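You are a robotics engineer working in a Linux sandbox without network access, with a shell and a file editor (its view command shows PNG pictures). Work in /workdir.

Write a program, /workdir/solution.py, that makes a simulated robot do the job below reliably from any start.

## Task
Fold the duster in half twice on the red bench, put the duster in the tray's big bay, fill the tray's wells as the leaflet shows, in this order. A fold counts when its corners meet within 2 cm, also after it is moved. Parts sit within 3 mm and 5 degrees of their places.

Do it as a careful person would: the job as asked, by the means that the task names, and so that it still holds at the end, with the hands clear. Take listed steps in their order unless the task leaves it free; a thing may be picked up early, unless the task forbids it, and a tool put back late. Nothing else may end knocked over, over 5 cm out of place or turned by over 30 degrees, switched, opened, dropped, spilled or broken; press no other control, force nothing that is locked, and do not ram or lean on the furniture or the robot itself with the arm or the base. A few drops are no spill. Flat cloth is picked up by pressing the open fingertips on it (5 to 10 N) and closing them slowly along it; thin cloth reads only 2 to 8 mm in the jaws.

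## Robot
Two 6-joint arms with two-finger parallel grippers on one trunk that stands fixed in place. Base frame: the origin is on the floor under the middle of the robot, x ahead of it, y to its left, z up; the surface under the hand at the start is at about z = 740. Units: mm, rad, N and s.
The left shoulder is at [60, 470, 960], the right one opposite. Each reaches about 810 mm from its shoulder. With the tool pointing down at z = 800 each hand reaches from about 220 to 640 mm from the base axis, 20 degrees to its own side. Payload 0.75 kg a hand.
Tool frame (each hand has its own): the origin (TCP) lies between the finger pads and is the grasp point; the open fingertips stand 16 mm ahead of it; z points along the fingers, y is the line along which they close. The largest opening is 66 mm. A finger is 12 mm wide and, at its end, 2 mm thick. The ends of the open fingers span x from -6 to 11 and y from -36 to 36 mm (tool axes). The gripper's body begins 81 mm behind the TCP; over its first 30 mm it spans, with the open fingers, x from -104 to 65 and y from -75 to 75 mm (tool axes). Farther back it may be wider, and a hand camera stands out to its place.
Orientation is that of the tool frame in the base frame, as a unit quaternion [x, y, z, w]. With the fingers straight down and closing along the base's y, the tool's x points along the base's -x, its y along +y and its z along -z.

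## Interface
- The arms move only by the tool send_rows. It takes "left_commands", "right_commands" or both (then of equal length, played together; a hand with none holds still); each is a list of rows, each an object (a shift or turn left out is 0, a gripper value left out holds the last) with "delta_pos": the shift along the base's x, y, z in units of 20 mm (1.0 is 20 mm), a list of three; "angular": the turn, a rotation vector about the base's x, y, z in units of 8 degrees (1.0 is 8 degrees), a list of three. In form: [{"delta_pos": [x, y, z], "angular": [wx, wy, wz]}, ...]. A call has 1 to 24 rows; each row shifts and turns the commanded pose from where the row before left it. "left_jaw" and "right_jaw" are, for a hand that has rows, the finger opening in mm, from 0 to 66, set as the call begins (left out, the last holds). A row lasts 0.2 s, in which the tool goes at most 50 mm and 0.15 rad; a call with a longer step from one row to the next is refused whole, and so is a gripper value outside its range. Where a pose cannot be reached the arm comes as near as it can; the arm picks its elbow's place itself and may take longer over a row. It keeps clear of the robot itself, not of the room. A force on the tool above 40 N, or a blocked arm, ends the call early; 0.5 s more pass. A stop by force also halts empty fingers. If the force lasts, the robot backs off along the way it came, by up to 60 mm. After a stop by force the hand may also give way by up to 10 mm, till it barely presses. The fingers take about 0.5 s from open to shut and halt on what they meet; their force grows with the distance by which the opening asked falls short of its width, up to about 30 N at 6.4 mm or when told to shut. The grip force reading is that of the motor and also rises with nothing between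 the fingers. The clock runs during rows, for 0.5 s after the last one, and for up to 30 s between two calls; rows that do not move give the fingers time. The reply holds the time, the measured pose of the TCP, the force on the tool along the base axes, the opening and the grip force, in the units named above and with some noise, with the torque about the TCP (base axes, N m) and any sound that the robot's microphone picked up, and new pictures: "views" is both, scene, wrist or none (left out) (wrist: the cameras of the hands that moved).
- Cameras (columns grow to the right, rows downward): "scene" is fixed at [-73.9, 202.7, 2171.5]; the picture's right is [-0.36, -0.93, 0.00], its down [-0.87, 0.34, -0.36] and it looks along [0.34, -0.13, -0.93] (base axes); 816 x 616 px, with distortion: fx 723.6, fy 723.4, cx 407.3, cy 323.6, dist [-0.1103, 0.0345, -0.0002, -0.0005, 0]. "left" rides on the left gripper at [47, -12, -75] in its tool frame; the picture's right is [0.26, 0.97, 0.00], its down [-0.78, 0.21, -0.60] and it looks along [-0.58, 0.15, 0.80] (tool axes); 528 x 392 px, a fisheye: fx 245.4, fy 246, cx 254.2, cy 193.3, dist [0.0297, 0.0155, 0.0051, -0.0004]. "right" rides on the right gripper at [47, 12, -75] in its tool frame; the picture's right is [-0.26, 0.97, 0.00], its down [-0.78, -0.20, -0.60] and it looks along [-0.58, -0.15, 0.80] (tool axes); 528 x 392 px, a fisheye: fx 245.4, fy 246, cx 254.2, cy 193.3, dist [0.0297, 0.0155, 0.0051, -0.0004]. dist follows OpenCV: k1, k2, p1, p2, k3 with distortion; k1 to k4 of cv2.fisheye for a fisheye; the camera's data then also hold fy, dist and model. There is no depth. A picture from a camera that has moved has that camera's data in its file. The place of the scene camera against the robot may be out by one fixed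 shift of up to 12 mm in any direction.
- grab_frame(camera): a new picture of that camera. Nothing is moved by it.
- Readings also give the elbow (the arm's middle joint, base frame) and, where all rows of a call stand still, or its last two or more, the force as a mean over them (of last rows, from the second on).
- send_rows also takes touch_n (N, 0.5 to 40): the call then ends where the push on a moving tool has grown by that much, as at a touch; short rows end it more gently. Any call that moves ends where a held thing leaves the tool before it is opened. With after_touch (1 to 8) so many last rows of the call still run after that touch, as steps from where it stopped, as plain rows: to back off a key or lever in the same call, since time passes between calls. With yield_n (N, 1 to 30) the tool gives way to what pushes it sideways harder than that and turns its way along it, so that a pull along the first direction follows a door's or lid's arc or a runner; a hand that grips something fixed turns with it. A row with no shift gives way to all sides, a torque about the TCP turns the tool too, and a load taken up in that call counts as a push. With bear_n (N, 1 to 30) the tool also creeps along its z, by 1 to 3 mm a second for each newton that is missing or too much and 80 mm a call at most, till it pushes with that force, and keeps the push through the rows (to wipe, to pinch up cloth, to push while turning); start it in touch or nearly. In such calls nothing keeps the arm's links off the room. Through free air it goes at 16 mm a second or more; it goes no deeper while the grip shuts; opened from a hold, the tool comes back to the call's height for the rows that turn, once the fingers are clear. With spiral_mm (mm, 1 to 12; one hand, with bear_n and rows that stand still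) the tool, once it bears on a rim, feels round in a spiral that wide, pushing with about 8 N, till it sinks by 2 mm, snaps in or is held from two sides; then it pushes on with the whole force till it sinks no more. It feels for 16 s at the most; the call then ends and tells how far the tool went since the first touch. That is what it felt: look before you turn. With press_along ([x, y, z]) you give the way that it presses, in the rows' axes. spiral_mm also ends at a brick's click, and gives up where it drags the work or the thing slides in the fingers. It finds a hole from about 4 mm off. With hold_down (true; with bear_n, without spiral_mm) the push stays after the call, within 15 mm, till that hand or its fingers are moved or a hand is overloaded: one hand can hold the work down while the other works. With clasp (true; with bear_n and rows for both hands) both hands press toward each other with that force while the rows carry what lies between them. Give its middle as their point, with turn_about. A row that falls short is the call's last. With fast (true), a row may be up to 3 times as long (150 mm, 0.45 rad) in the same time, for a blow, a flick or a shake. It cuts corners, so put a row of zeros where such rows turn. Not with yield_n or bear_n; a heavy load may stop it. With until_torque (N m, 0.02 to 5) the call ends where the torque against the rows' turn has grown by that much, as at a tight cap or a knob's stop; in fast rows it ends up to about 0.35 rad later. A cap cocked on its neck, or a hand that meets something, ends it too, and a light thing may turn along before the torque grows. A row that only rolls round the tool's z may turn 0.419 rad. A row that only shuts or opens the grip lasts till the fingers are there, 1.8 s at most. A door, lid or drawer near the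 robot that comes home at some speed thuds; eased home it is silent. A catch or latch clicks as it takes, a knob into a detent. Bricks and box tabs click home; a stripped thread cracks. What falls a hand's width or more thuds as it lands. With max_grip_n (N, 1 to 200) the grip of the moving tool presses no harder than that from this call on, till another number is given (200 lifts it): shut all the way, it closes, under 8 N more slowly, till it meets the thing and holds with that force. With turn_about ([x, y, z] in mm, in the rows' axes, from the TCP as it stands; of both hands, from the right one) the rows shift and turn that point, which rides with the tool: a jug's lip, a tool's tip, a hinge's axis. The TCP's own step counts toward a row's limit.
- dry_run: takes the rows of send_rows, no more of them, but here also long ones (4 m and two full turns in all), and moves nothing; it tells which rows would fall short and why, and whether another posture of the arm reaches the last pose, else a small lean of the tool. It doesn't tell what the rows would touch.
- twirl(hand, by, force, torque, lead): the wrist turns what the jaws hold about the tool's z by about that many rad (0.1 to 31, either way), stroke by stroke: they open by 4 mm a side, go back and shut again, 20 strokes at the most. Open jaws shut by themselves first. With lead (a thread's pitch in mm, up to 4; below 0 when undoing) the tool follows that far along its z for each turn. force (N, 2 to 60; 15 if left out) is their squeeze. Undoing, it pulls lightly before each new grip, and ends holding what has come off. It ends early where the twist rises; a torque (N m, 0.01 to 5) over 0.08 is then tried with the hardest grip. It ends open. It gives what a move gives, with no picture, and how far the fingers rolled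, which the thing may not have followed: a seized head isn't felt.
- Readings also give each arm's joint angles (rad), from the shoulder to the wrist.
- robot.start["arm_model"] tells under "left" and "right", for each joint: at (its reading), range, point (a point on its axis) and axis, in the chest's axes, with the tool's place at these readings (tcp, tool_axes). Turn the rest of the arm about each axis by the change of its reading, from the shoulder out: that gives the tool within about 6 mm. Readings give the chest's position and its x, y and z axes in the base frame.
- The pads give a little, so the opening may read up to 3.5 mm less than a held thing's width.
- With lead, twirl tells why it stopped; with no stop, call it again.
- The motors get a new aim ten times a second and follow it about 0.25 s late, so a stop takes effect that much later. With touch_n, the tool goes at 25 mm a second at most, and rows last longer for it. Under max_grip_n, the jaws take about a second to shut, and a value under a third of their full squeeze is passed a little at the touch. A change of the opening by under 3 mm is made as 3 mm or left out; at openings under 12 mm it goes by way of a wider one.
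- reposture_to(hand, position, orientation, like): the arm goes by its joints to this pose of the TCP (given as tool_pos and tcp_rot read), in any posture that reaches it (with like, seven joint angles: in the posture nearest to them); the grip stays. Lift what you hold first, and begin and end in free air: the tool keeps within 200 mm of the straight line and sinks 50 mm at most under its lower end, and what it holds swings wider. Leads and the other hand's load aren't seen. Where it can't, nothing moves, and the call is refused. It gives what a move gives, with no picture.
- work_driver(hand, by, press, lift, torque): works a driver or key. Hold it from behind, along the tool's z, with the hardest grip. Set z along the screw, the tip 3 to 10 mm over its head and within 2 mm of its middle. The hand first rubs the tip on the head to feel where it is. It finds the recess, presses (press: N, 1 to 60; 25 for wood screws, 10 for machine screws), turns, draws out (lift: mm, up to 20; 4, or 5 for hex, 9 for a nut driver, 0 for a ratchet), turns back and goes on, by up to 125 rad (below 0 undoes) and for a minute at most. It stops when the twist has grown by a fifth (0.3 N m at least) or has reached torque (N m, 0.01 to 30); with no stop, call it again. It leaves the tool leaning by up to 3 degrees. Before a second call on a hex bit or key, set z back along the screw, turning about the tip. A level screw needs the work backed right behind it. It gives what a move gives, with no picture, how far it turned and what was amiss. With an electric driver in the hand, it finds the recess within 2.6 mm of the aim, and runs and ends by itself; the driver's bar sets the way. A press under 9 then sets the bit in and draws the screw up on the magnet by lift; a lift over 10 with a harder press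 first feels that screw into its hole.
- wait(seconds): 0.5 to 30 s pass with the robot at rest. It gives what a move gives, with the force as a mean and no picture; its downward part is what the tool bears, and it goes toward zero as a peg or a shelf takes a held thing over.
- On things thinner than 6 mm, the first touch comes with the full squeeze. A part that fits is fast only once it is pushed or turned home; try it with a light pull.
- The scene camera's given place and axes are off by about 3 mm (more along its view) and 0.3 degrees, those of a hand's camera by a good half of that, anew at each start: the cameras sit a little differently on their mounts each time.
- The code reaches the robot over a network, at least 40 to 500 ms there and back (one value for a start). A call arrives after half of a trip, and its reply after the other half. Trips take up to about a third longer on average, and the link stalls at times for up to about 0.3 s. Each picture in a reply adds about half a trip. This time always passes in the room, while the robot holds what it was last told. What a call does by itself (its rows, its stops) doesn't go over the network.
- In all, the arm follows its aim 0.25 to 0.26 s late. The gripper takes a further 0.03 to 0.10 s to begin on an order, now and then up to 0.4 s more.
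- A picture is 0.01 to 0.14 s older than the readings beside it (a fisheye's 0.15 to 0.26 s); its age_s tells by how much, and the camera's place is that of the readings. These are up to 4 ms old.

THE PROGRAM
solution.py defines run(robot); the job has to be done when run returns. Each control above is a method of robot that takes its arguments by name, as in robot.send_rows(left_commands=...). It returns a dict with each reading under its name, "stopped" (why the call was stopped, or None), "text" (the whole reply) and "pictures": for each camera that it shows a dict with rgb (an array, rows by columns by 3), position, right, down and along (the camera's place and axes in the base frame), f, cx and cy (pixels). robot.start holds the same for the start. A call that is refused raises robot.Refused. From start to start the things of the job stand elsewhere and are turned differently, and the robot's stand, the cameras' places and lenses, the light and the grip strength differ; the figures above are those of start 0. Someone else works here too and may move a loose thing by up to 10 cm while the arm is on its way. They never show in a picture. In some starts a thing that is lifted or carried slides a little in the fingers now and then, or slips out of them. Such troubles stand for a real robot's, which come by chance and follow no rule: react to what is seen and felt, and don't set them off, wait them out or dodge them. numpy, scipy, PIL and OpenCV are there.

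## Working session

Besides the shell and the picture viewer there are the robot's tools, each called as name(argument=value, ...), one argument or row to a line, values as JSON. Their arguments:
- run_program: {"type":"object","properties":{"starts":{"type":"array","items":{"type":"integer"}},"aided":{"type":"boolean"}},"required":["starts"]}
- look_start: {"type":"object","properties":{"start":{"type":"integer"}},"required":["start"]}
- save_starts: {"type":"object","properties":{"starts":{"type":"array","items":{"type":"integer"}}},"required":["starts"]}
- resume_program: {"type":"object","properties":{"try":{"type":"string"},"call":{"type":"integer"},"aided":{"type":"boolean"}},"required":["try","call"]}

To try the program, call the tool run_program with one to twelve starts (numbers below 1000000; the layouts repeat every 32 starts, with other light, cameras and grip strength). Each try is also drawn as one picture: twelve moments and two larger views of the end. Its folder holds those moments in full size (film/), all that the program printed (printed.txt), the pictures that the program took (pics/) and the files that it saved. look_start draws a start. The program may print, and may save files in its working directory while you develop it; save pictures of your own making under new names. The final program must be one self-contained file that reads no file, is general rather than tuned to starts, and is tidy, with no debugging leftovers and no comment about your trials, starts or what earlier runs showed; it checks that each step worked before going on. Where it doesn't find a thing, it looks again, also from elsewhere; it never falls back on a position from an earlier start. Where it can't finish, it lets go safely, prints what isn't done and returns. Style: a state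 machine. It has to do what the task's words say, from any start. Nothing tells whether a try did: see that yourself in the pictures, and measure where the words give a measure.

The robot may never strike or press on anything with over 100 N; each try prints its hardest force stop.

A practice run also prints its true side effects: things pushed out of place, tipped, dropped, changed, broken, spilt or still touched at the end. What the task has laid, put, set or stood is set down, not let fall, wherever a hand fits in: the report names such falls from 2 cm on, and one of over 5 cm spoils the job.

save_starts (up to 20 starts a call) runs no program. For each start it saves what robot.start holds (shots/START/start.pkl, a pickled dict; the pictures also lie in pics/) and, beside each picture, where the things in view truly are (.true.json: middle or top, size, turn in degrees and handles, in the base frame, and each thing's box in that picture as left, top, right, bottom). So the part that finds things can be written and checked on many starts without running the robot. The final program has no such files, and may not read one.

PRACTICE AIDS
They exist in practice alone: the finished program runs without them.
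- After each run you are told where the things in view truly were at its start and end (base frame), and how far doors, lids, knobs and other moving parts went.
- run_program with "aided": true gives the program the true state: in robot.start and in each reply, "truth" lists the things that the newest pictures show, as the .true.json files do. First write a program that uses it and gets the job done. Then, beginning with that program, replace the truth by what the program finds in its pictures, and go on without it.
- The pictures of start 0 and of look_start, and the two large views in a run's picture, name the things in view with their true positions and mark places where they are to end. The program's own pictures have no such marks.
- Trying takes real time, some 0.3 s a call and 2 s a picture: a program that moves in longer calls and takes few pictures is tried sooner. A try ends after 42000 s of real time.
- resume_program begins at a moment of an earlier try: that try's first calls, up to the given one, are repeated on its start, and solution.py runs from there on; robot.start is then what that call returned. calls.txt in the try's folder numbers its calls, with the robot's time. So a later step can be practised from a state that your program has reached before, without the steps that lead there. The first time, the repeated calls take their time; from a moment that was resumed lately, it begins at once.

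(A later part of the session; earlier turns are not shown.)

```bash
cd /workdir/dev; cat src/50_shapes.py src/55_parts.py
```

```text
# ---------------------------------------------------------------- the parts' looks

class Shape:
    """A part as it stands on the origin: round (one size) or square (two sizes), made of
    bands (top, share of the full size at the top, colour)."""

    def __init__(self, size, *bands):
        self.size, self.height, self.colour = size, bands[-1][0], bands[0][2]
        self.round = len(size) == 1
        self.period = 0 if self.round else np.pi / 2 if size[0] == size[1] else np.pi
        if self.round:
            rim = circle_edges(0, 0, *size, 0, 16)
            ring = circle_edges(0, 0, *size, 0, 48)[:, 0]
        else:
            rim = rectangle_edges(0, 0, *size, 0, 4, 2)
            ring = rectangle_edges(0, 0, *size, 0, 1, 0)[:, 0]
        self.radius = norm(ring).max()
        skin, self.pieces, bottom, below = [], [[ring]], 0, 1
        for top, share, colour in bands:
            count = max(1, round((top - bottom) / 8))
            for part in (np.arange(count) + 0.5) / count:
                skin += [(p * (below + (share - below) * part) + UP * (bottom + (top - bottom) * part),
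                          unit(normal + UP * (below - share) * 1.5), colour) for p, _, normal in rim]
            if below < 1:
                self.pieces.append([ring * below + UP * bottom])
            self.pieces[-1].append(ring * share + UP * top)
            bottom, below = top, share
        for p in np.r_[rim[::2, 0] * 0.85, rim[1::4, 0] * 0.45]:
            skin += [(p, -UP, self.colour), (p * below + UP * bottom, UP, bands[-1][2])]
        self.points, self.normals, self.colours = (np.array(column) for column in zip(*skin))
        self.pieces = [np.concatenate(piece) for piece in self.pieces]


def bottle(colour):
    return Shape((36,), (19, 1, colour), (45, 1, "label"), (62, 1, colour), (75, 0.58, colour),
                 (90, 0.58, "black"))


def stick(colour):
    return Shape((18, 18), (23, 1, colour), (33, 1, "band"), (56, 1, colour))


SHAPES = {
    "soap bottle": bottle("blue"),
    "oil bottle": bottle("orange"),
    "beeswax tin": Shape((48,), (36, 1, "green")),
    "cork rubber": Shape((30, 46), (50, 1, "cork")),
    "cream filler stick": stick("cream"),
    "red filler stick": stick("red"),
    "black filler stick": stick("black"),
}

# Ranges of the log red-to-green ratio, the log green-to-blue ratio and the log brightness.
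COLOURS = {
    "blue": ((-2, -0.12), (-2, -0.18), (3.4, 9)),
    "orange": ((0.26, 0.7), (0.5, 3), (3.4, 9)),
    "green": ((-2, -0.09), (0.01, 0.6), (2.6, 9)),
    "cork": ((0.195, 0.33), (0.19, 0.44), (3.7, 9)),
    "cream": ((0.0, 0.09), (0.1, 0.28), (4.2, 9)),
    "red": ((0.55, 2), (0.0, 0.3), (3.6, 9)),
    "black": ((-0.08, 0.15), (-0.16, 0.07), (0, 4.4)),
    "label": ((-0.04, 0.1), (-0.04, 0.14), (4.2, 9)),
    "band": ((-0.1, 0.12), (-0.08, 0.09), (3.9, 5.1)),
}


def colour_map(view, colour):
    """How well each pixel fits a colour, from 0 to 1."""
    if "tones" not in view.maps:
        level = np.log(cv2.GaussianBlur(balanced(view), (0, 0), 0.7) + 6)
        view.maps["tones"] = level[..., 0] - level[..., 1], level[..., 1] - level[..., 2], level.max(2)
    if colour not in view.maps:
        beyond = [np.maximum(low - tone, tone - high) / soft for tone, (low, high), soft
                  in zip(view.maps["tones"], COLOURS[colour], (0.035, 0.04, 0.2))]
        view.maps[colour] = cv2.GaussianBlur(np.clip(1 - np.max(beyond, 0), 0, 1), (0, 0), 0.8)
    return view.maps[colour]


class Part:
    """A part in a pose: the middle of its foot, and its axes."""

    def __init__(self, name, foot, axes):
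        self.name, self.shape, self.foot, self.axes = name, SHAPES[name], np.array(foot, float), axes
        self.middle = self.foot + axes[:, 2] * self.shape.height / 2
        self.lean = np.arccos(np.clip(axes[2, 2], -1, 1))

    def within(self, pose):
        return Part(self.name, (self.foot - pose[0]) @ pose[1], pose[1].T @ self.axes)

    def carried(self, pose):
        return Part(self.name, pose[0] + pose[1] @ self.foot, pose[1] @ self.axes)

    def nudged(self, change, frame=np.eye(3)):
        """Shifted and turned about its middle, along and about the frame's axes."""
        spin = turn(frame @ change[3:] * DEG)
        return Part(self.name, self.middle + frame @ change[:3] + spin @ (self.foot - self.middle),
                    spin @ self.axes)

    def skin(self):
        return self.foot + self.shape.points @ self.axes.T

    def block(self):
        top = self.skin()[:, 2].max()
        if self.lean < 10 * DEG:
            return Block((*self.middle[:2], heading(self.axes[:, 0])), self.shape.size, top)
        place = (*self.middle[:2], heading(self.axes[:, 2]))
        return Block(place, tuple(np.ptp(to_local(place, self.skin()), axis=0)[:2]), top)

    def outline(self, view):
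        """Samples of its outline as the view would show it: point, direction, outward normal."""
        sight = unit(self.middle - view.position)
        across = np.linalg.svd(sight[None])[2][1:]
        edges, hulls = [], []
        for piece in self.shape.pieces[::-1]:
            points = self.foot + piece @ self.axes.T

            def flat(p):
                return np.float32((p - view.position) @ across.T * 1e3
                                  / ((p - view.position) @ sight)[:, None])

            hull = points[cv2.convexHull(flat(points), returnPoints=False)[:, 0]]
            sides = np.roll(hull, -1, 0) - hull
            run = np.r_[0, np.cumsum(norm(sides))]
            marks = np.arange(1, run[-1], 2.0)
            side = np.searchsorted(run, marks) - 1
            ways = unit(sides[side])
            spots = hull[side] + ways * (marks - run[side])[:, None]
            normals = unit(np.cross(ways, spots - view.position))
            normals *= np.sign((normals * (spots - points.mean(0))).sum(1))[:, None]
            shown = [all(cv2.pointPolygonTest(front, tuple(map(float, spot)), False) < 0
                         for front in hulls) for spot in flat(spots)]
            edges.append(np.stack([spots, ways, normals], 1)[shown])
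            hulls.append(flat(hull))
        return np.concatenate(edges)


def likeness(shape, middles, axes, views):
    """For each pose, how much of the part's skin the views show in its own colours, less how
    much of its main colour they show just outside its outline."""
    turned = np.swapaxes(axes, 1, 2)
    points = middles[:, None] + (shape.points - UP * shape.height / 2) @ turned
    normals = shape.normals @ turned
    sums = np.zeros((4, len(middles)))
    for view in views:
        sight = view.position - points
        facing = (unit(sight) * normals).sum(-1)
        pixels = view.project(points)
        weight = sample(view.clear, pixels, cv2.INTER_NEAREST) * view.focal[0] / norm(sight)
        fit = np.zeros(facing.shape)
        for colour in set(shape.colours):
            fit[:, shape.colours == colour] = sample(colour_map(view, colour),
                                                     pixels[:, shape.colours == colour])
        spill = view.sample(colour_map(view, shape.colour),
                            points + unit(normals - unit(sight) * facing[..., None])
                            * (shape.radius + 6))
        inner, outer = weight * np.maximum(facing - 0.1, 0), weight * (abs(facing) < 0.6)
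        sums += [(inner * fit).sum(1), inner.sum(1), (outer * spill).sum(1), outer.sum(1)]
    return sums[0] / (sums[1] + 3) - sums[2] / (sums[3] + 3)


def colour_spots(shape, views, z):
    """Places at height z where patches of the part's colour and about its size show."""
    spots = []
    for view in views:
        mask = cv2.morphologyEx(((colour_map(view, shape.colour) > 0.5) * view.clear).astype(np.uint8),
                                cv2.MORPH_OPEN, disc(1))
        _, _, stats, centres = cv2.connectedComponentsWithStats(mask)
        places = view.hit(centres, z)
        share = (stats[:, cv2.CC_STAT_AREA] * (norm(places - view.position) / view.focal[0]) ** 2
                 / (2 * shape.radius * shape.height))
        spots += list(places[1:][(share[1:] > 0.07) & (share[1:] < 2)])
    return np.reshape(spots, (-1, 3))


def stances(shape, toppled):
    """The ways it can rest: its axes before any turn, and the height of its middle."""
    if not toppled:
        return [(np.eye(3), shape.height / 2)]
    sides = dict(zip(shape.size, (0, np.pi / 2)))
    return [(rot_y(np.pi / 2) @ rot_z(roll), side / 2) for side, roll in sides.items()]


def search(name, views, spot, floor, toppled):
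    """The likeliest pose near a spot, and its likeness."""
    shape, best = SHAPES[name], (-1, None)
    views = sorted((view for view in views if view.sees(spot + BALL * 15).mean() > 0.3),
                   key=lambda view: norm(view.position - spot) / view.focal[0])[:6]
    period = 2 * np.pi if toppled else shape.period
    for lying, height in stances(shape, toppled):
        place, yaws = at_height(spot, 0), np.arange(0, period + 1e-3, 0.4)
        for step in (12, 8, 4, 2, 1):
            tries = place + box_corners(*[np.linspace(-1, 1, 5 if step > 8 else 3) * step
                                          * (2 if step > 8 else 1)] * 2, yaws)
            axes = np.array([rot_z(yaw) @ lying for yaw in tries[:, 2]])
            middles = tries * [1, 1, 0] + UP * (floor + height)
            scores = likeness(shape, middles, axes, views)
            i = np.argmax(scores)
            place, yaws = tries[i], np.unique(np.array([-1, 0, 1]) * step / 32 * (period > 0))
        if scores[i] > best[0]:
            best = scores[i], Part(name, middles[i] - axes[i][:, 2] * shape.height / 2, axes[i])
    return best


def edge_colours(view):
    if "edges" not in view.maps:
        view.maps["edges"] = np.sqrt(cv2.GaussianBlur(balanced(view), (0, 0), 0.7) + 20) * 20
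    return view.maps["edges"]


def trace(part, views, spread, frame=np.eye(3), reaches=(5, 3, 2)):
    """Fit the part's outline to the edges in the views, moving it by about spread at most."""
    change, spread = np.zeros(6), np.maximum(spread, 0.01)

    def residuals(view, reach):
        now = part.nudged(change, frame)
        edges = now.outline(view)
        found, pixels, normals = snap(view, edge_colours(view), edges, reach, 8)
        own = (edges[found, 0] - now.foot) @ now.axes

        def misses(values):
            moved = part.nudged(values, frame)
            return ((view.project(moved.foot + own @ moved.axes.T) - pixels) * normals).sum(1)
        return np.r_[:6], misses

    for reach in reaches:
        change = improve([residuals(view, reach) for view in views], change, np.zeros(6), spread,
                         max(0.6, reach / 4), steps=3)
    return part.nudged(change, frame)


def support(part, views):
    """The share of the part's outline that lies on edges in the views."""
    on, seen = 0, 1
    for view in views:
        edges = part.outline(view)
        found, pixels, _ = snap(view, edge_colours(view), edges, 3, 8)
        on += np.exp(-0.5 * (norm(view.project(edges[found, 0]) - pixels) / 0.8) ** 2).sum()
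        seen += view.sees(edges[:, 0]).sum()
    return on / seen


def find_part(name, views, site, near=None):
    """The part as the views show it, upright or fallen over, or None."""
    shape = SHAPES[name]
    spots = colour_spots(shape, views, BENCH_Z + shape.height * 0.5)
    spots = spots[outside_by(to_local(site.bench, spots), 0, 0, *BENCH_SIZE) < 0]
    starts = [] if near is None else [near]
    if len(spots):
        spots = spots[np.argsort(-likeness(shape, spots, np.tile(np.eye(3), (len(spots), 1, 1)), views))]
    while len(spots) and len(starts) < 6:
        starts.append(spots[0])
        spots = spots[norm(spots - spots[0]) > 25]
    score, part = 0.4, None
    for toppled, spot in itertools.product((False, True), starts):
        if score < 0.68:
            other = search(name, views, spot, site.floor(spot), toppled)
            if other[0] - 0.06 * toppled > score:
                score, part = other[0] - 0.06 * toppled, other[1]
    if part is None:
        dbg("find", name, 0.0, "nothing")
        return None
    views = sorted((view for view in views if view.sees(part.skin()).mean() > 0.5),
                   key=lambda view: norm(view.position - part.middle) / view.focal[0])[:3]
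    swings = (0,) if shape.round or part.lean > 0.1 else (-30, -15, 0, 15, 30, 45)
    part = max((trace(part.nudged(np.r_[0, 0, 0, 0, 0, swing]), views, (4, 4, 0, 0, 0, 12),
                      reaches=(9, 5, 3, 2)) for swing in swings), key=lambda fit: support(fit, views))
    dbg("find", name, score, support(part, views), part.foot, round(part.lean / DEG), round(heading(part.axes[:, 1]) / DEG))
    return part
# ---------------------------------------------------------------- handling the parts

GRIP_HEIGHTS = {"soap bottle": 55, "oil bottle": 55, "beeswax tin": 35, "cork rubber": 43}
STICK_GRIP_HEIGHT = 48
PART_GRIP_N = 40
WELL_DEPTH = TRAY_PLATE_Z - TRAY_FLOOR_Z


def grip_point(part):
    if part.lean > 45 * DEG:
        return at_height(part.middle + part.axes[:, 2] * 6,
                         max(part.middle[2] + 4, part.skin()[:, 2].min() + 18))
    return part.foot + part.axes[:, 2] * GRIP_HEIGHTS.get(part.name, STICK_GRIP_HEIGHT)


def width_along(part, direction):
    return np.ptp(np.concatenate(part.shape.pieces) @ (direction @ part.axes))


def hand_for(held, part):
    """The pose of a hand that gives a part, held so in it, this pose."""
    axes = part.axes @ held.axes.T
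    return part.foot - axes @ held.foot, axes


def plan_grasp(arm, site, part, to_seat):
    """A pose to take the part in, with the jaws' opening; to_seat asks for the upright grasp
    that the wells leave room for."""
    shape, point = part.shape, grip_point(part)
    bearing, lying = arm.bearing(point), abs(part.lean - np.pi / 2) < 45 * DEG
    facing = heading(-part.axes[:, 2] if lying else part.axes[:, 0])
    if lying:
        yaws = facing + np.array([0, np.pi])
    elif shape.round:
        yaws = np.arange(-180, 180, 10) * DEG
    else:
        yaws = facing + np.arange(0, 2 * np.pi - 0.1, shape.period if to_seat else np.pi / 2)

    def cost(yaw, pitch):
        if lying:
            return abs(pitch * np.cos(yaw - facing) - 45 * DEG)
        if to_seat:
            return abs(pitch) * 9 + abs(wrap(yaw)) if 0 <= pitch < 11 * DEG else np.inf
        return abs(pitch - 10 * DEG) + 0.2 * abs(wrap(yaw - bearing))

    for play, margin in ((26, 9), (16, 6), (12, 2)):
        gap = min(OPEN, max(shape.size) + play)
        pose = best_pose(arm, point, cost, gap, site.blocks(but=part.name), margin=margin, yaws=yaws,
                         also=lambda pose: arm.slack(*shifted(pose, UP * 25)) > -0.02)
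        if pose:
            return pose, gap
    return None


def backed(pose, part, extra):
    """The pose from which the fingers slide over the part to grasp it."""
    depth = part.skin()[:, 2].max() - pose[0][2] + TIP
    way = unit(UP - pose[1][:, 2])
    return shifted(pose, way * (depth + extra) / way[2])


def sight_part(rig, site, name, views):
    part = find_part(name, views, site, near=site.parts[name].middle)
    if part is None:
        raise Trouble(f"the {name} is not where it was")
    site.parts[name] = part
    return part


def feel_held(rig, arm, held, spread=(2, 1.5, 1.5, 1.5, 4, 3)):
    """Look how a part sits in the jaws."""
    view = rig.look(arm)
    if arm.gap < min(held.shape.size) - 7:
        raise Trouble(f"the {held.name} is not in the {arm.name} hand")
    return trace(held.carried(view.tool), [view], spread, view.tool[1], (9, 6, 4, 2)).within(view.tool), view


def take_part(rig, site, arm, name, to_seat):
    """Close in on a part, looking anew after each move, and grasp it. Gives its pose in the hand."""
    part = site.parts[name]
    for extra in (60, 14, 14, 14):
        plan = plan_grasp(arm, site, part, to_seat)
        if plan is None:
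            raise Trouble(f"the {arm.name} hand has no way to grasp the {name}")
        hover = backed(plan[0], part, extra)
        if norm((hover[0] - arm.p)[:2]) > 30 or norm(turn_of(hover[1] @ arm.axes.T)) > 20 * DEG:
            travel(rig, {arm: hover}, jaws={arm: OPEN})
        rig.settle({arm: hover}, within=2.5, tries=2)
        before, part = part, sight_part(rig, site, name, [rig.look(arm)])
        plan = plan_grasp(arm, site, part, to_seat)
        if (plan and extra < 60 and norm(part.middle - before.middle) < 8
                and norm(turn_of(plan[0][1] @ arm.axes.T)) < 20 * DEG):
            break
    else:
        raise Trouble(f"the {name} does not keep still")
    pose, gap = plan
    rig.move({arm: [backed(pose, part, 6)]}, jaws={arm: gap})
    rig.move({arm: [pose]}, speed=70)
    rig.settle({arm: pose}, within=1.5, tries=2)
    rig.grip({arm: 0}, rows=5, max_grip_n=PART_GRIP_N)
    dbg("grasp", name, arm.name, arm.gap, width_along(part, pose[1][:, 1]), arm.p - pose[0], yaw_of(pose[1]) / DEG, norm(tilt_of(pose[1])) / DEG)
    if not -6 < arm.gap - width_along(part, pose[1][:, 1]) < 3:
        raise Trouble(f"the jaws did not shut squarely on the {name}")
    held = arm.held = part.within((arm.p, arm.axes))
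    return feel_held(rig, arm, held.nudged(np.r_[0, -held.middle[1], 0, 0, 0, 0]), (2, 1, 0.5, 1, 2, 3))[0]


def low_route(arm, site, held, start, end, via):
    """Poses from start to end by way of a point, each as low as what stands there allows,
    and a cost that grows with their height; None if there is no such way."""
    blocks = site.blocks(but=held.name)
    yaws = [arm.spell(*pose)[3] for pose in (start, end)]
    tilts = [tilt_of(pose[1]) @ rot_z(yaw) for pose, yaw in zip((start, end), yaws)]
    corners = np.array([start[0], via, end[0]])
    run = np.r_[0, np.cumsum(norm(np.diff(corners, axis=0)) + 1e-3)]
    count = 2 + int(max(run[-1] / 22, abs(yaws[1] - yaws[0]) / 0.12, norm(tilts[1] - tilts[0]) / 0.12))
    poses, lifts = [], []
    for share in np.linspace(0, 1, count):
        axes = (rot_z(np.interp(share, (0, 1), yaws))
                @ turn(tilts[0] + (tilts[1] - tilts[0]) * share) @ DOWN)
        p = np.array([np.interp(share * run[-1], run, values) for values in corners.T])
        skin = held.carried((p, axes)).skin()
        drop = UP * (BENCH_Z - skin[:, 2].min())
        lift = next((lift for lift in (14, 28, 42, 56, 76, 110)
                     if min(block.distance(skin + drop + UP * lift).min() for block in blocks) > 9
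                     and room((p + drop + UP * lift, axes), arm.gap, blocks) > 7), None)
        if (lift is None or arm.slack(p + drop + UP * lift, axes) < -0.04
                or 0 < share < 1 and outside_by(to_local(site.bench, p), 0, 0, *BENCH_SIZE) > -30):
            return None
        poses.append((p + drop, axes))
        lifts.append(lift)
    lifts = ndimage.maximum_filter1d(lifts, 3)
    return ((lifts + 20.0) ** 2).sum(), [shifted(pose, UP * lift) for pose, lift in zip(poses, lifts)]


def carry(rig, site, arm, held, goal):
    """Carry a part to just over the hand's goal, round other things rather than high over them."""
    start = arm.aim
    aside = np.cross(UP, unit(goal[0] - start[0]))
    vias = [start[0] + (goal[0] - start[0]) * share + aside * by for share, by
            in [(0.5, 0)] + list(itertools.product((0.1, 0.5, 0.95), (-140, -70, 70, 140)))]
    routes = list(filter(None, (low_route(arm, site, held, start, goal, via) for via in vias)))
    route = (min(routes, key=lambda route: route[0])[1] if routes else
             [shifted(start, UP * 25), aloft(arm, start, TRAVEL_Z + 10), aloft(arm, goal, TRAVEL_Z + 10)])
    dbg("carry", len(routes), [int(held.carried(pose).foot[2] - BENCH_Z) for pose in route])
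    if not rig.move({arm: route}, speed=130) and arm.gap < min(held.shape.size) - 7:
        raise Trouble(f"the {held.name} slipped out of the {arm.name} hand")
    if rig.halt:
        raise Trouble(f"the {held.name} could not be carried: {rig.halt}")


def let_go(rig, arm, part, play):
    rig.grip({arm: min(OPEN, arm.gap + play)}, rows=3)
    arm.held = None
    arm.resync()
    rig.move({arm: [backed(arm.aim, part, 20)]}, speed=70)


def stand_part(rig, site, arm, held, spots):
    """Stand a held part on the first of the spots that has room, as upright as the grasp allows."""
    blocks = site.blocks(but=held.name)
    now = held.carried(arm.aim)
    righting = turn(unit(np.cross(now.axes[:, 2], UP)) * now.lean) @ now.axes
    for spot in spots:
        if min(block.distance(spot) for block in blocks) < 62:
            continue
        own_yaw = yaw_of(righting @ held.axes.T)
        for swing in sorted(np.arange(-160, 161, 20) * DEG, key=abs):
            part = Part(held.name, spot, rot_z(arm.bearing(spot) + swing - own_yaw) @ righting)
            pose = hand_for(held, part)
            if room(pose, arm.gap + 20, blocks) > 10 and arm.slack(*pose) > 0.05:
                return set_down(rig, site, arm, held, part)
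    raise Trouble(f"there is no room to stand the {held.name}")


def set_down(rig, site, arm, held, part):
    carry(rig, site, arm, held, hand_for(held, part))
    held, _ = feel_held(rig, arm, held)
    pose = hand_for(held, part)
    dbg("set down", held.foot, turn_of(held.axes) / DEG, part.foot)
    rig.settle({arm: shifted(pose, UP * 9)}, within=2, tries=2)
    rig.move({arm: [shifted(pose, -UP * 3)]}, speed=30, free=False)
    dbg("   down", arm.p - pose[0], arm.force)
    site.parts[part.name] = part
    let_go(rig, arm, part, 20)
    sight_part(rig, site, part.name, [rig.look(arm)])


def seated(site, name, like=None):
    """The part in its well, turned the one of the fitting ways that is nearest to like."""
    shape, yaw = SHAPES[name], site.tray[2]
    if like is not None:
        now = heading(like.axes[:, 0])
        yaw = now if shape.round else now + wrap(yaw - now, shape.period)
    return Part(name, site.on_tray(*WELLS[name][:2], TRAY_FLOOR_Z), rot_z(yaw))


def tray_in_view(site, view, hidden=(), reaches=(10, 6, 4, 2)):
    """The tray's place as a close view shows it, and how much higher it seems there."""
    view = copy.copy(view)
    view.clear = view.clear.copy()
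    for part in hidden:
        if view.sees(part.skin()).any():
            outline = view.project(part.outline(view)[:, 0]).astype(np.int32)
            cv2.fillConvexPoly(view.clear, cv2.convexHull(outline), 0)
    view.clear = cv2.erode(view.clear, disc(3))
    model = np.r_[TRAY_INNER_EDGES, rectangle_edges(0, 0, *TRAY_SIZE, TRAY_RIM_Z, 40, 5, outward=-1)]
    light = np.sqrt(edge_images(view)[2]) * 12
    mean = np.r_[site.tray, 0]
    place, misses = mean, None
    for reach in reaches:
        edges = model @ rot_z(place[2]).T
        edges[:, 0] += place[[0, 1, 3]]
        found, pixels, normals = snap(view, light, edges, reach, 6)

        def misses(values, own=model[found, 0], pixels=pixels, normals=normals):
            return ((view.project(to_world(values, own) + UP * values[3]) - pixels) * normals).sum(1)
        place = improve([(np.r_[:4], misses)], place, mean, np.array([4, 4, 0.03, 2]),
                        max(0.6, reach / 4), steps=3)
    dbg("   tray", place * [1, 1, 57.3, 1], len(misses(place)), (abs(misses(place)) < 1).sum())
    if (abs(misses(place)) < 1).sum() < 20:
        raise Trouble("the tray is not where it was")
    return place[:3], place[3]


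def line_up(rig, site, arm, held):
    """Bring the part down to just over its well, comparing the two in the hand's pictures.

    Each step goes downward, since the joints' friction spoils a step that turns back.
    Gives the part's pose in the hand, and the hand's pose with the part home.
    """
    others = [part for name, part in site.parts.items() if name != held.name]
    for height in (9, 6, 3.5, 1.5, None):
        held, view = feel_held(rig, arm, held)
        part = held.carried(view.tool)
        site.tray, rise = tray_in_view(site, view, others + [part])
        goal = seated(site, held.name, like=part)
        pose = shifted(hand_for(held, goal), UP * rise)
        off = part.foot - at_height(goal.foot, TRAY_PLATE_Z + rise)
        dbg("   off", off, turn_of(part.axes @ goal.axes.T) / DEG, "held", held.foot, held.axes[:, 2] / DEG, rise)
        if height is None or (norm(off[:2]) < 1.2 and off[2] < 5
                              and norm(turn_of(part.axes @ goal.axes.T)) < 2 * DEG):
            return held, pose
        rig.move({arm: [shifted(pose, UP * (WELL_DEPTH + height))]}, speed=50, rest=2)


def seat_part(rig, site, arm, held):
    """Carry a held part to its well, lower it in and let it go."""
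    name = held.name
    goal = seated(site, name, like=held.carried((arm.p, attitude(site.tray[2]))))
    carry(rig, site, arm, held, hand_for(held, goal))
    for _ in range(10):
        held, pose = line_up(rig, site, arm, held)
        rig.move({arm: [shifted(pose, UP * (WELL_DEPTH - 7))]}, speed=25, free=False)
        dbg("   in", arm.p - pose[0], arm.force)
        if arm.p[2] - pose[0][2] > WELL_DEPTH - 3.5:
            rig.send({arm: np.zeros((3, 6))}, bear_n=5, spiral_mm=4)
            arm.resync()
            dbg("   felt", arm.p - pose[0], arm.force)
        if arm.p[2] - pose[0][2] < WELL_DEPTH - 3.5:
            rig.move({arm: [(at_height(arm.aim[0], pose[0][2] - 1), pose[1])]}, speed=25, free=False)
            dbg("   home", arm.p - pose[0], arm.force)
            if arm.p[2] - pose[0][2] < 6:
                site.parts[name] = seated(site, name)
                return let_go(rig, arm, site.parts[name], 11)
        rig.move({arm: [shifted(pose, UP * (WELL_DEPTH + 16))]}, speed=50, rest=2)
    raise Trouble(f"the {name} does not go into its well")


def sits_in_well(site, name, views):
    """Whether the views show the part upright and home in its well."""
    home = seated(site, name)
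    score = likeness(home.shape, home.middle[None], home.axes[None], views)[0]
    part = trace(home, views, (3, 3, 4, 3, 3, 3))
    dbg("sits", name, score, part.middle - home.middle, part.lean / DEG, support(home, views), support(part, views))
    keep("part", name)
    return score > 0.3 and norm(part.middle - home.middle) < 7 and part.lean < 8 * DEG
```

```bash
cd /workdir/dev; for f in common.py devtail.py exp23.py exp24.py exp25.py ed.py st.py lg.py v1.py v5.py mkcal.py; do echo "#### $f"; cat $f; done; head -c 600 cal.py
```

```text
#### common.py

def tr(robot,tag=''):
    d=robot.truth.get('duster')
    if not d: return
    dbg('TRUTH',tag,np.array(d['own_corners']).astype(int).tolist(),d.get('lies_open'),d['top_z'],{k:v for k,v in d.items() if k not in('name','centre','corners','top_z','own_corners','lies_open','box')})
    return np.array(d['own_corners'])
#### devtail.py


# ---- development only
import pickle as _pk, traceback as _tb, time as _time, base64 as _b64, zlib as _zl
_LOG=[];_TXT=open('log.txt','w');_STATE=[]
def dbg(*a):
    with np.printoptions(precision=1,suppress=True,linewidth=200):
        _TXT.write('[%d] '%(len(_LOG)-1)+' '.join(('%.2f'%x if isinstance(x,(float,np.floating)) else str(x)) for x in a)+'\n');_TXT.flush()
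_print=print
def print(*a): dbg('PRINT',*a)
def _pack(r):
    r=dict(r);r.pop('text',None)
    r['pictures']={k:{**p,'rgb':cv2.imencode('.png',np.ascontiguousarray(p['rgb']))[1]} for k,p in r.get('pictures',{}).items()}
    return r
class _Rec:
    n=0;tt=0
    def __init__(s,robot):
        _Rec.me=s;s._r=robot;s.start=robot.start
        for c in ('left','right','scene'):
            if c not in s.start['pictures']: s.start['pictures'][c]=robot.grab_frame(camera=c)['pictures'][c];_Rec.n+=1
        s.Refused=robot.Refused;_LOG.append(('start',{},_pack(robot.start)));s.truth={};s._t(robot.start)
    def _t(s,r):
        t=r.get('truth') or []
        for x in (t['things'] if isinstance(t,dict) else t): s.truth[x['name']]=x
    def __getattr__(s,n):
        def f(**k):
            r=getattr(s._r,n)(**k);_LOG.append((n,k,_pack(r)));s._t(r);s.last=r;s.tt=r.get('t',s.tt);_Rec.n+=1
            for l in r['text'].split('\n'):
                if l and not l.startswith(('t:','left_','right_','chest','picture','truth','taken')) and 'joints allow' not in l and 'stops so far' not in l: dbg('   >>',l[:250])
            return r
        return f
def _wrap(main):
    def run(robot):
        try: main(_Rec(robot))
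        except Exception: dbg(_tb.format_exc());_print(_tb.format_exc()[-100:])
        _pk.dump((_LOG,_STATE),open('log.pkl','wb'))
    return run
def keep(*a):
    if a[0] in('outline','truth'):
        d=_Rec.me.truth.get('duster');C=None
        if d:
            C=np.array(d['own_corners']);D=norm(C[:,None]-C)[np.triu_indices(4,1)]
            dbg('   TRUTH',a[1] if a[0]=='truth' else '',C.astype(int).tolist(),d.get('lies_open'),D[D<70].round(),{k:v for k,v in d.items() if k not in('name','centre','corners','top_z','own_corners','lies_open','box')} or '')
        if a[0]=='outline': a=('outline',a[1].points,[(k.point,k.angle) for k in a[1].corners()],C)
    if a[0]=='state': dbg('STATE',*a[1:],'call',_Rec.n,'t',round(getattr(_Rec.me,'tt',0)))
    if a[0]=='part' and a[1] in _Rec.me.truth: t=_Rec.me.truth[a[1]];dbg('   TRUTH',t['centre'],t.get('yaw'),t.get('tilt'))
    _STATE.append((len(_LOG)-1,_Rec.n)+a)
def restore(rig,c):
    rig.scene_error=np.array(c[2])
    for a,e in zip(rig.arms,c[3:]): a.error=np.array(e);a.resync()
    return Site(np.array(c[0]),np.array(c[1]))
#### exp23.py

def run(robot):
    g,site=resume(robot)
    o=see_duster(g,site)
    for k in range(3):
        c=see_near_corners(g,site,o)
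        if max(x.blunt for x in c.values())<8: break
        lay_flat(take_side(g,site,o,k));o=see_duster(g,site);dbg('CALL',_Rec.n)
    fold_once(g,site,c)
    o=see_duster(g,site);dbg('CALL',_Rec.n)
    fold_again(g,site,o,see_near_corners(g,site,o))
    o=see_duster(g,site);dbg('CALL',_Rec.n)
    stow(g,site,max(o.corners(),key=lambda k:k.point[0]-k.point[1]))
    see_duster(g,site,site.on_tray(63,0),755)
#### exp24.py

SCOOP=(39,28);SROLL=2
def run(robot):
    g,site=resume(robot)
    o=see_duster(g,site)
    fold_again(g,site,o,see_near_corners(g,site,o))
    o=see_duster(g,site);dbg('CALL',_Rec.n)
    stow(g,site,max(o.corners(),key=lambda k:k.point[0]-k.point[1]))
    see_duster(g,site,site.on_tray(63,0),755)
#### exp25.py

class Job2(Job):
    cycles=0
    def peek(s):
        g=s.rig;F=s.outline.frame();L=g.left
        for yaw,h,t in((-45,70,0),(-45,35,25)):
            p=L.eased(F[0]+along(yaw*DEG)*(25 if not t else 20)+UP*h,yaw*DEG,leaning(yaw*DEG,t*DEG),tip=TIP)
            if p and room(p,OPEN,s.site.blocks())>5: travel(g,{L:p});g.look(L);keep('peek',F)
        travel(g,{L:L.rest})
    def stow(s):
        g,site=s.rig,s.site;R=g.right;s.cycles+=1;s.peek()
        C=max(s.outline.corners(),key=lambda k:k.point@[1,-1,0]);way=-C.inward
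        yaw=heading(-way)+pinch_corner(g,site,R,C,50,0);end=at_height(tip_of(R),740);dbg('TIDY',s.cycles)
        g.move({R:[R.eased(end-way*b+UP*h,yaw,tip=TIP,most=80*DEG) for b,h in((60,110),(190,225))]},speed=70,rest=4);g.look(R);keep('truth','hung')
        g.move({R:[R.eased(end-way*b+UP*h,yaw,tip=TIP,most=80*DEG) for b,h in((170,190),(100,140),(20,70),(-50,12))]},speed=70)
        release(g,[R]);s.outline=see_duster(g,site);s.peek()
        if s.cycles<2 and g.robot.tt<650: return s.duster_step()
        return Job.stow(s)
    def read_duster(s): return 'done' if s.rig.robot.tt>1000 else Job.read_duster(s)
    def next_part(s): return 'done'
def run(robot): Job2(robot).work()
#### ed.py
def sub(f,*pairs):
    s=open(f).read()
    for a,b in zip(pairs[::2],pairs[1::2]):
        assert a in s,(f,a);s=s.replace(a,b)
    open(f,'w').write(s)
def cut(f,a,b,new):
    s=open(f).read();i=s.index(a);j=s.index(b,i) if b else len(s)
    open(f,'w').write(s[:i]+new+s[j:])
#### st.py
# st.py run [starts] : state sequence
import sys,re,glob
for d in sorted(glob.glob(f'/workdir/runs/{int(sys.argv[1]):03d}_start*'),key=lambda d:int(d.split('start')[1])):
    if sys.argv[2:] and d.split('start')[1] not in sys.argv[2:]: continue
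    out=[];see=None
    for l in open(d+'/log.txt'):
        m=re.match(r'\[(\d+)\] +(.*)',l)
        if not m:
            if 'Error' in l: out.append(l.strip())
            continue
        i,t=m.groups();t=re.sub(' +',' ',t)
        if t.startswith('STATE'):
            w=t.split();n=w[1]
            if n in('read_duster','next_part','survey'): continue
            if n in('shake_out',) and out[-1].startswith('|spr'): out.pop()
            out.append('|'+{'fold_once':'F1','fold_again':'F2'}.get(n,n[:5])+('' if w[2]=='None' else ':'+w[2][:3])+'@'+i)
        elif t.startswith('PRINT'): out.append('!'+t.split(': ',1)[-1].replace('the ','')[:44])
        elif t.startswith('see'): see=1
        elif t.startswith('TRUTH') and see:
            see=0;m=re.search(r'\]\] (\S+) (\[.*?\])',t);out.append(m[1]+(m[2].replace('.','').replace('[ ','[') if any(x.startswith(('|F','TIDY','|check')) for x in out[-4:]) else ''))
        elif t.startswith('near corner'): out.append('b'+str(round(float(t.split()[-1]))))
        elif t.startswith('rim'): out.append('rim'+str(round(float(t.split()[-1]))))
        elif t.startswith('TIDY'): out.append('TIDY')
        elif t.startswith('>>') and 'force' in t: out.append('FORCE@'+i)
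    print('##',d.split('start')[1],' '.join(out).replace('[]',''))
#### lg.py
# lg.py run start [a] [b] [exclude-regex]
import sys,re,glob
r,s=sys.argv[1:3];a=int(sys.argv[3]) if len(sys.argv)>3 else 0;b=int(sys.argv[4]) if len(sys.argv)>4 else 10**9
ex=sys.argv[5] if len(sys.argv)>5 else 'ZZZZ'
for l in open(f'/workdir/runs/{int(r):03d}_start{s}/log.txt'):
    m=re.match(r'\[(\d+)\] ',l)
    if m: i=int(m[1])
    if a<=i<=b and not re.search(r'\] (find|coarse|fine) |~~~|\^\^\^|'+ex,l) and (m or 'Error' in l or 'Trouble:' in l or 'line' in l): print(re.sub(r' +',' ',l.rstrip()).replace('array','').replace('np.float64','').replace(', ',',')[:260])
#### v1.py
# v1.py run start first last [cam] : picture sheet
import sys
from lib import *
l=Log(sys.argv[1],sys.argv[2]);a,b=int(sys.argv[3]),int(sys.argv[4])
cams=sys.argv[5].split(',') if len(sys.argv)>5 else ['left','right','scene']
ims=[]
for i in range(a,min(b+1,len(l.L))):
    for c in l.L[i][2]['pictures']:
        if c in cams:
            p=l.pic(i,c)
            im=Cam(p).top(180,680,-430,243,742,1.2) if c=='scene' else p['rgb'][::-1,::-1]
            ims.append((im,f'{i}{c[0]}'))
n=len(ims);cols=3 if n<=6 else 4 if n<=12 else 5 if n<=25 else 6
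w=1560//cols;h=w*392//528
save('a.png',grid([label(fitto(i,w,h),t) for i,t in ims],cols))
#### v5.py
# v5.py run cols start:idx,idx ... : sheet
import sys
from lib import *
ims=[];cols=int(sys.argv[2]);w=1560//cols;h=w*392//528
for a in sys.argv[3:]:
    st,ii=a.split(':');l=Log(sys.argv[1],st)
    for r in ii.split(','):
        lo,hi=(map(int,r.split('-')) if '-' in r else (int(r),)*2)
        for i in range(lo,min(hi+1,len(l.L))):
            for c in l.L[i][2]['pictures']:
                p=l.pic(i,c)
                ims.append(label(fitto(Cam(p).top(220,720,-400,273,742,1.2) if c=='scene' else p['rgb'][::-1,::-1][50:,34:-34],w,h),f'{st}:{i}{c[0]}'))
save('a.png',grid(ims,cols))
#### mkcal.py
# mkcal.py run:start ... : calibrations keyed by the scene camera's place
import sys
from lib import *
out={}
for a in sys.argv[1:]:
    l=Log(*a.split(':'))
    c=[s for s in l.S if s[2]=='calib'][-1][3:]
    out[round(l.L[0][2]['pictures']['scene']['position'][0],1)]=[np.round(x,4).tolist() for x in c]
open('cal.py','w').write('\nCALIBS='+repr(out)+'''
def resume(robot):
    g=Rig(robot);x=robot.start['pictures']['scene']['position'][0];return g,restore(g,CALIBS[min(CALIBS,key=lambda k:abs(k-x))])
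''')

CALIBS={np.float64(-55.5): [[593.381, -2.2162, -0.0039], [470.3815, -307.2814, -0.0038], [-3.1451, -5.2659, -4.1361, -0.2263, -0.1825, -0.2603], [0.2061, 0.1021, -0.726, -1.3773, -0.8003, -2.2579, -0.4588, 0.3426, -0.8999, -0.0956, 0.352, 0.0186, -3.2999, -0.5701, -1.4233, -0.0426, 0.1524, -0.0001], [0.4213, 0.0097, -0.0264, -1.9523, -0.2768, -3.7151, 0.8044, 0.5869, 0.2698, -0.1075, -0.0379, 0.0342, -1.1653, 1.009, 4.5291, -0.1256, -0.2305, -0.0255]], np.float64(186.3): [[645.6501, -55.2705, -0.0111], [520.2239, -359.7604, -0.0109], [0.5991, 1.5579, -13.9726, 0.2211, 0.3216, -0.5755], [0.123
```

View /workdir/tmp/a.png

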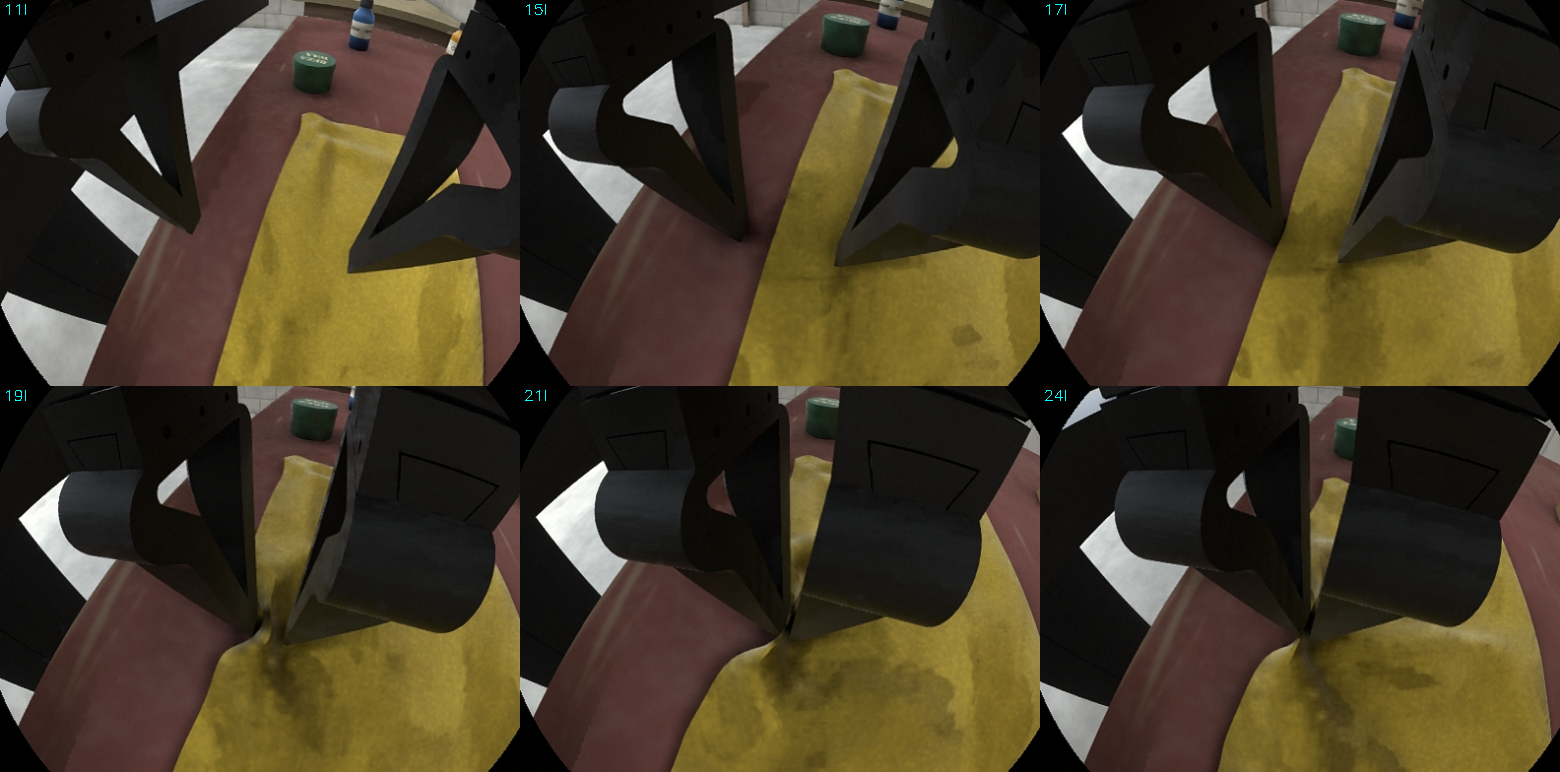

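```bash
cd /workdir/dev; python3 lg.py 41 24; cat lib.py | head -80
```

```text
[5] see 0.53 [165. 317.8] [(313,-114,87),(469,-108,91),(466,200,92),(310,198,76)]
[5] frame [[316.0,201.0],[312.0,-116.0],[472.0,-110.0],[467.0,202.0]]
[5] TRUTH [[326,-124,745],[320,-116,752],[321,194,743],[324,193,741]] 0.49 [12. 4.]
[7] near corner left [315. 196.1 742. ] [-0.7 -4.6 0. ] 2.50
[8] near corner right [ 315.8 -112.4 742. ] [3.7 3.9 0. ] 2.45
[11] edge left [-9. -0. 0.]
[13] press [('l',6,(-1.8),(739.2))]
[14] press [('l',11,(-2.2),(739.1))]
[15] scoop [-1.5 1.2 -2.9] [-1.8 4.5 11. ]
[17] 25.40 [ 2.6 -1.3 -2.9] [-6.7 6.1 8.9]
[19] 12.60 [ 9.5 -2.2 -2.7] [-5.3 5.4 8.6]
[21] 1.80 [15.2 -2.4 -2.6] [-5.9 5.6 8.5]
[24] scooped 1.80
[24] TRUTH scooped [[304,-107,742],[301,-105,751],[303,183,743],[307,179,741]] 0.46 [10. 6.]
[24] Traceback (most recent call last):
 File "solution.py",line 2433,in run
 File "solution.py",line 2466,in run
 File "solution.py",line 1584,in fold_again
 File "solution.py",line 1318,in find_edges
<run_path>.Trouble: the hands can't get at the duster's edges
import pickle,json,numpy as np,cv2
def load(s):
    d=pickle.load(open(f'/workdir/shots/{s}/start.pkl','rb'))
    T={}
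    for c in ['left','right','scene']:
        for t in json.load(open(f'/workdir/shots/{s}/pics/000_{c}.true.json'))['things']: T[t['name']]=t
    return d,T
def loadpic(path):
    p=json.load(open(path[:-4]+'.json')); p['rgb']=cv2.imread(path)[:,:,::-1].copy(); return p
class Cam:
    def __init__(s,p):
        s.p=np.array(p['position'],float); R=np.array([p['right'],p['down'],p['along']],float).T
        u,_,v=np.linalg.svd(R); s.R=u@v
        s.f=np.array([p['f'],p.get('fy',p['f'])]); s.c=np.array([p['cx'],p['cy']]); s.d=np.array(p['dist'],float); s.fish=p['model']=='fisheye'; s.rgb=p['rgb']
        s.K=np.array([[s.f[0],0,s.c[0]],[0,s.f[1],s.c[1]],[0,0,1]])
    def proj(s,P):
        P=np.asarray(P,float); q=(P-s.p)@s.R
        if s.fish:
            r=np.hypot(q[...,0],q[...,1])+1e-9; t=np.arctan2(r,q[...,2]); t2=t*t
            td=t*(1+t2*(s.d[0]+t2*(s.d[1]+t2*(s.d[2]+t2*s.d[3]))))
            return q[...,:2]*(td/r)[...,None]*s.f+s.c
        x=q[...,0]/q[...,2]; y=q[...,1]/q[...,2]; r2=x*x+y*y; k1,k2,p1,p2,k3=s.d
        g=1+r2*(k1+r2*(k2+r2*k3))
        return np.stack([x*g+2*p1*x*y+p2*(r2+2*x*x),y*g+p1*(r2+2*y*y)+2*p2*x*y],-1)*s.f+s.c
    def rays(s,uv):
        uv=np.asarray(uv,float); sh=uv.shape[:-1]; a=uv.reshape(-1,1,2)
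        n=(cv2.fisheye.undistortPoints(a,s.K,s.d) if s.fish else cv2.undistortPoints(a,s.K,s.d)).reshape(-1,2)
        r=np.c_[n,np.ones(len(n))]; r/=np.linalg.norm(r,axis=1)[:,None]
        return (r@s.R.T).reshape(sh+(3,))
    def hit(s,uv,z):
        r=s.rays(uv); return s.p+r*((z-s.p[2])/r[...,2])[...,None]
    def plane(s,o,u,v,w,h,interp=cv2.INTER_CUBIC):
        P=np.asarray(o,float)+np.arange(w)[None,:,None]*np.asarray(u,float)+np.arange(h)[:,None,None]*np.asarray(v,float)
        m=s.proj(P).astype(np.float32)
        return cv2.remap(s.rgb,m[...,0],m[...,1],interp)
    def top(s,x0,x1,y0,y1,z,res=1.):
        return s.plane([x1,y1,z],[0,-res,0],[-res,0,0],int((y1-y0)/res),int((x1-x0)/res))
def save(n,rgb): cv2.imwrite('/workdir/tmp/'+n,np.ascontiguousarray(rgb[:,:,::-1]) if rgb.ndim==3 else rgb)
def grid(ims,n):
    ims=list(ims)
    while len(ims)%n: ims.append(np.zeros_like(ims[0]))
    return np.vstack([np.hstack(ims[i:i+n]) for i in range(0,len(ims),n)])
def label(im,t):
    im=np.ascontiguousarray(im); cv2.putText(im,str(t),(3,14),0,.5,(0,255,255),1); return im
import glob
np.set_printoptions(suppress=True,linewidth=180,precision=2)
def rundir(n,s=None):
    return sorted(glob.glob(f'/workdir/runs/{int(n):03d}_start{s if s is not None else "*"}')+glob.glob(f'/workdir/runs/{int(n):03d}_start{s}_*'))[0]
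class Log:
    def __init__(s,n,st=None):
        s.dir=rundir(n,st);s.L,s.S=pickle.load(open(s.dir+'/log.pkl','rb'))
    def reply(s,i):
        r=dict(s.L[i][2]);r['pictures']={k:{**p,'rgb':cv2.imdecode(p['rgb'],1)} for k,p in r['pictures'].items()};return r
    def pic(s,i,cam=None):
        P=s.reply(i)['pictures'];return P[cam] if cam else next(iter(P.values()))
    def idx(s,cam,a=0,b=10**9): return [i for i,l in enumerate(s.L) if cam in l[2]['pictures'] and a<=i<=b]
def fitto(im,w,h): return cv2.resize(im,(w,h),interpolation=cv2.INTER_AREA if w<im.shape[1] else cv2.INTER_CUBIC)
class Off:
    "offline rig with the calibration of a run"
    def __init__(s,n,st,cal=None):
        import sol,types
        s.l=l=Log(n,st);c=[x for x in (Log(cal,st) if cal else l).S if x[2]=='calib'][-1][3:]
        s.rig=g=sol.Rig(types.SimpleNamespace(start=l.reply(0)))
        g.scene_error=np.array(c[2])
        for a,e in zip(g.arms,c[3:]): a.error=np.array(e)
        s.site=sol.Site(np.array(c[0]),np.array(c[1]))
    def at(s,i):
        while 'left_tool_pos' not in s.l.L[i][2]: i-=1
        for a in s.rig.arms: a.read(s.l.L[i][2]);a.resync()
    def view(s,i):
        s.at(i);c,p=next(iter(s.l.reply(i)['pictures'].items()))
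        return s.rig.scene_view(p) if c=='scene' else getattr(s.rig,c).view(p)
```

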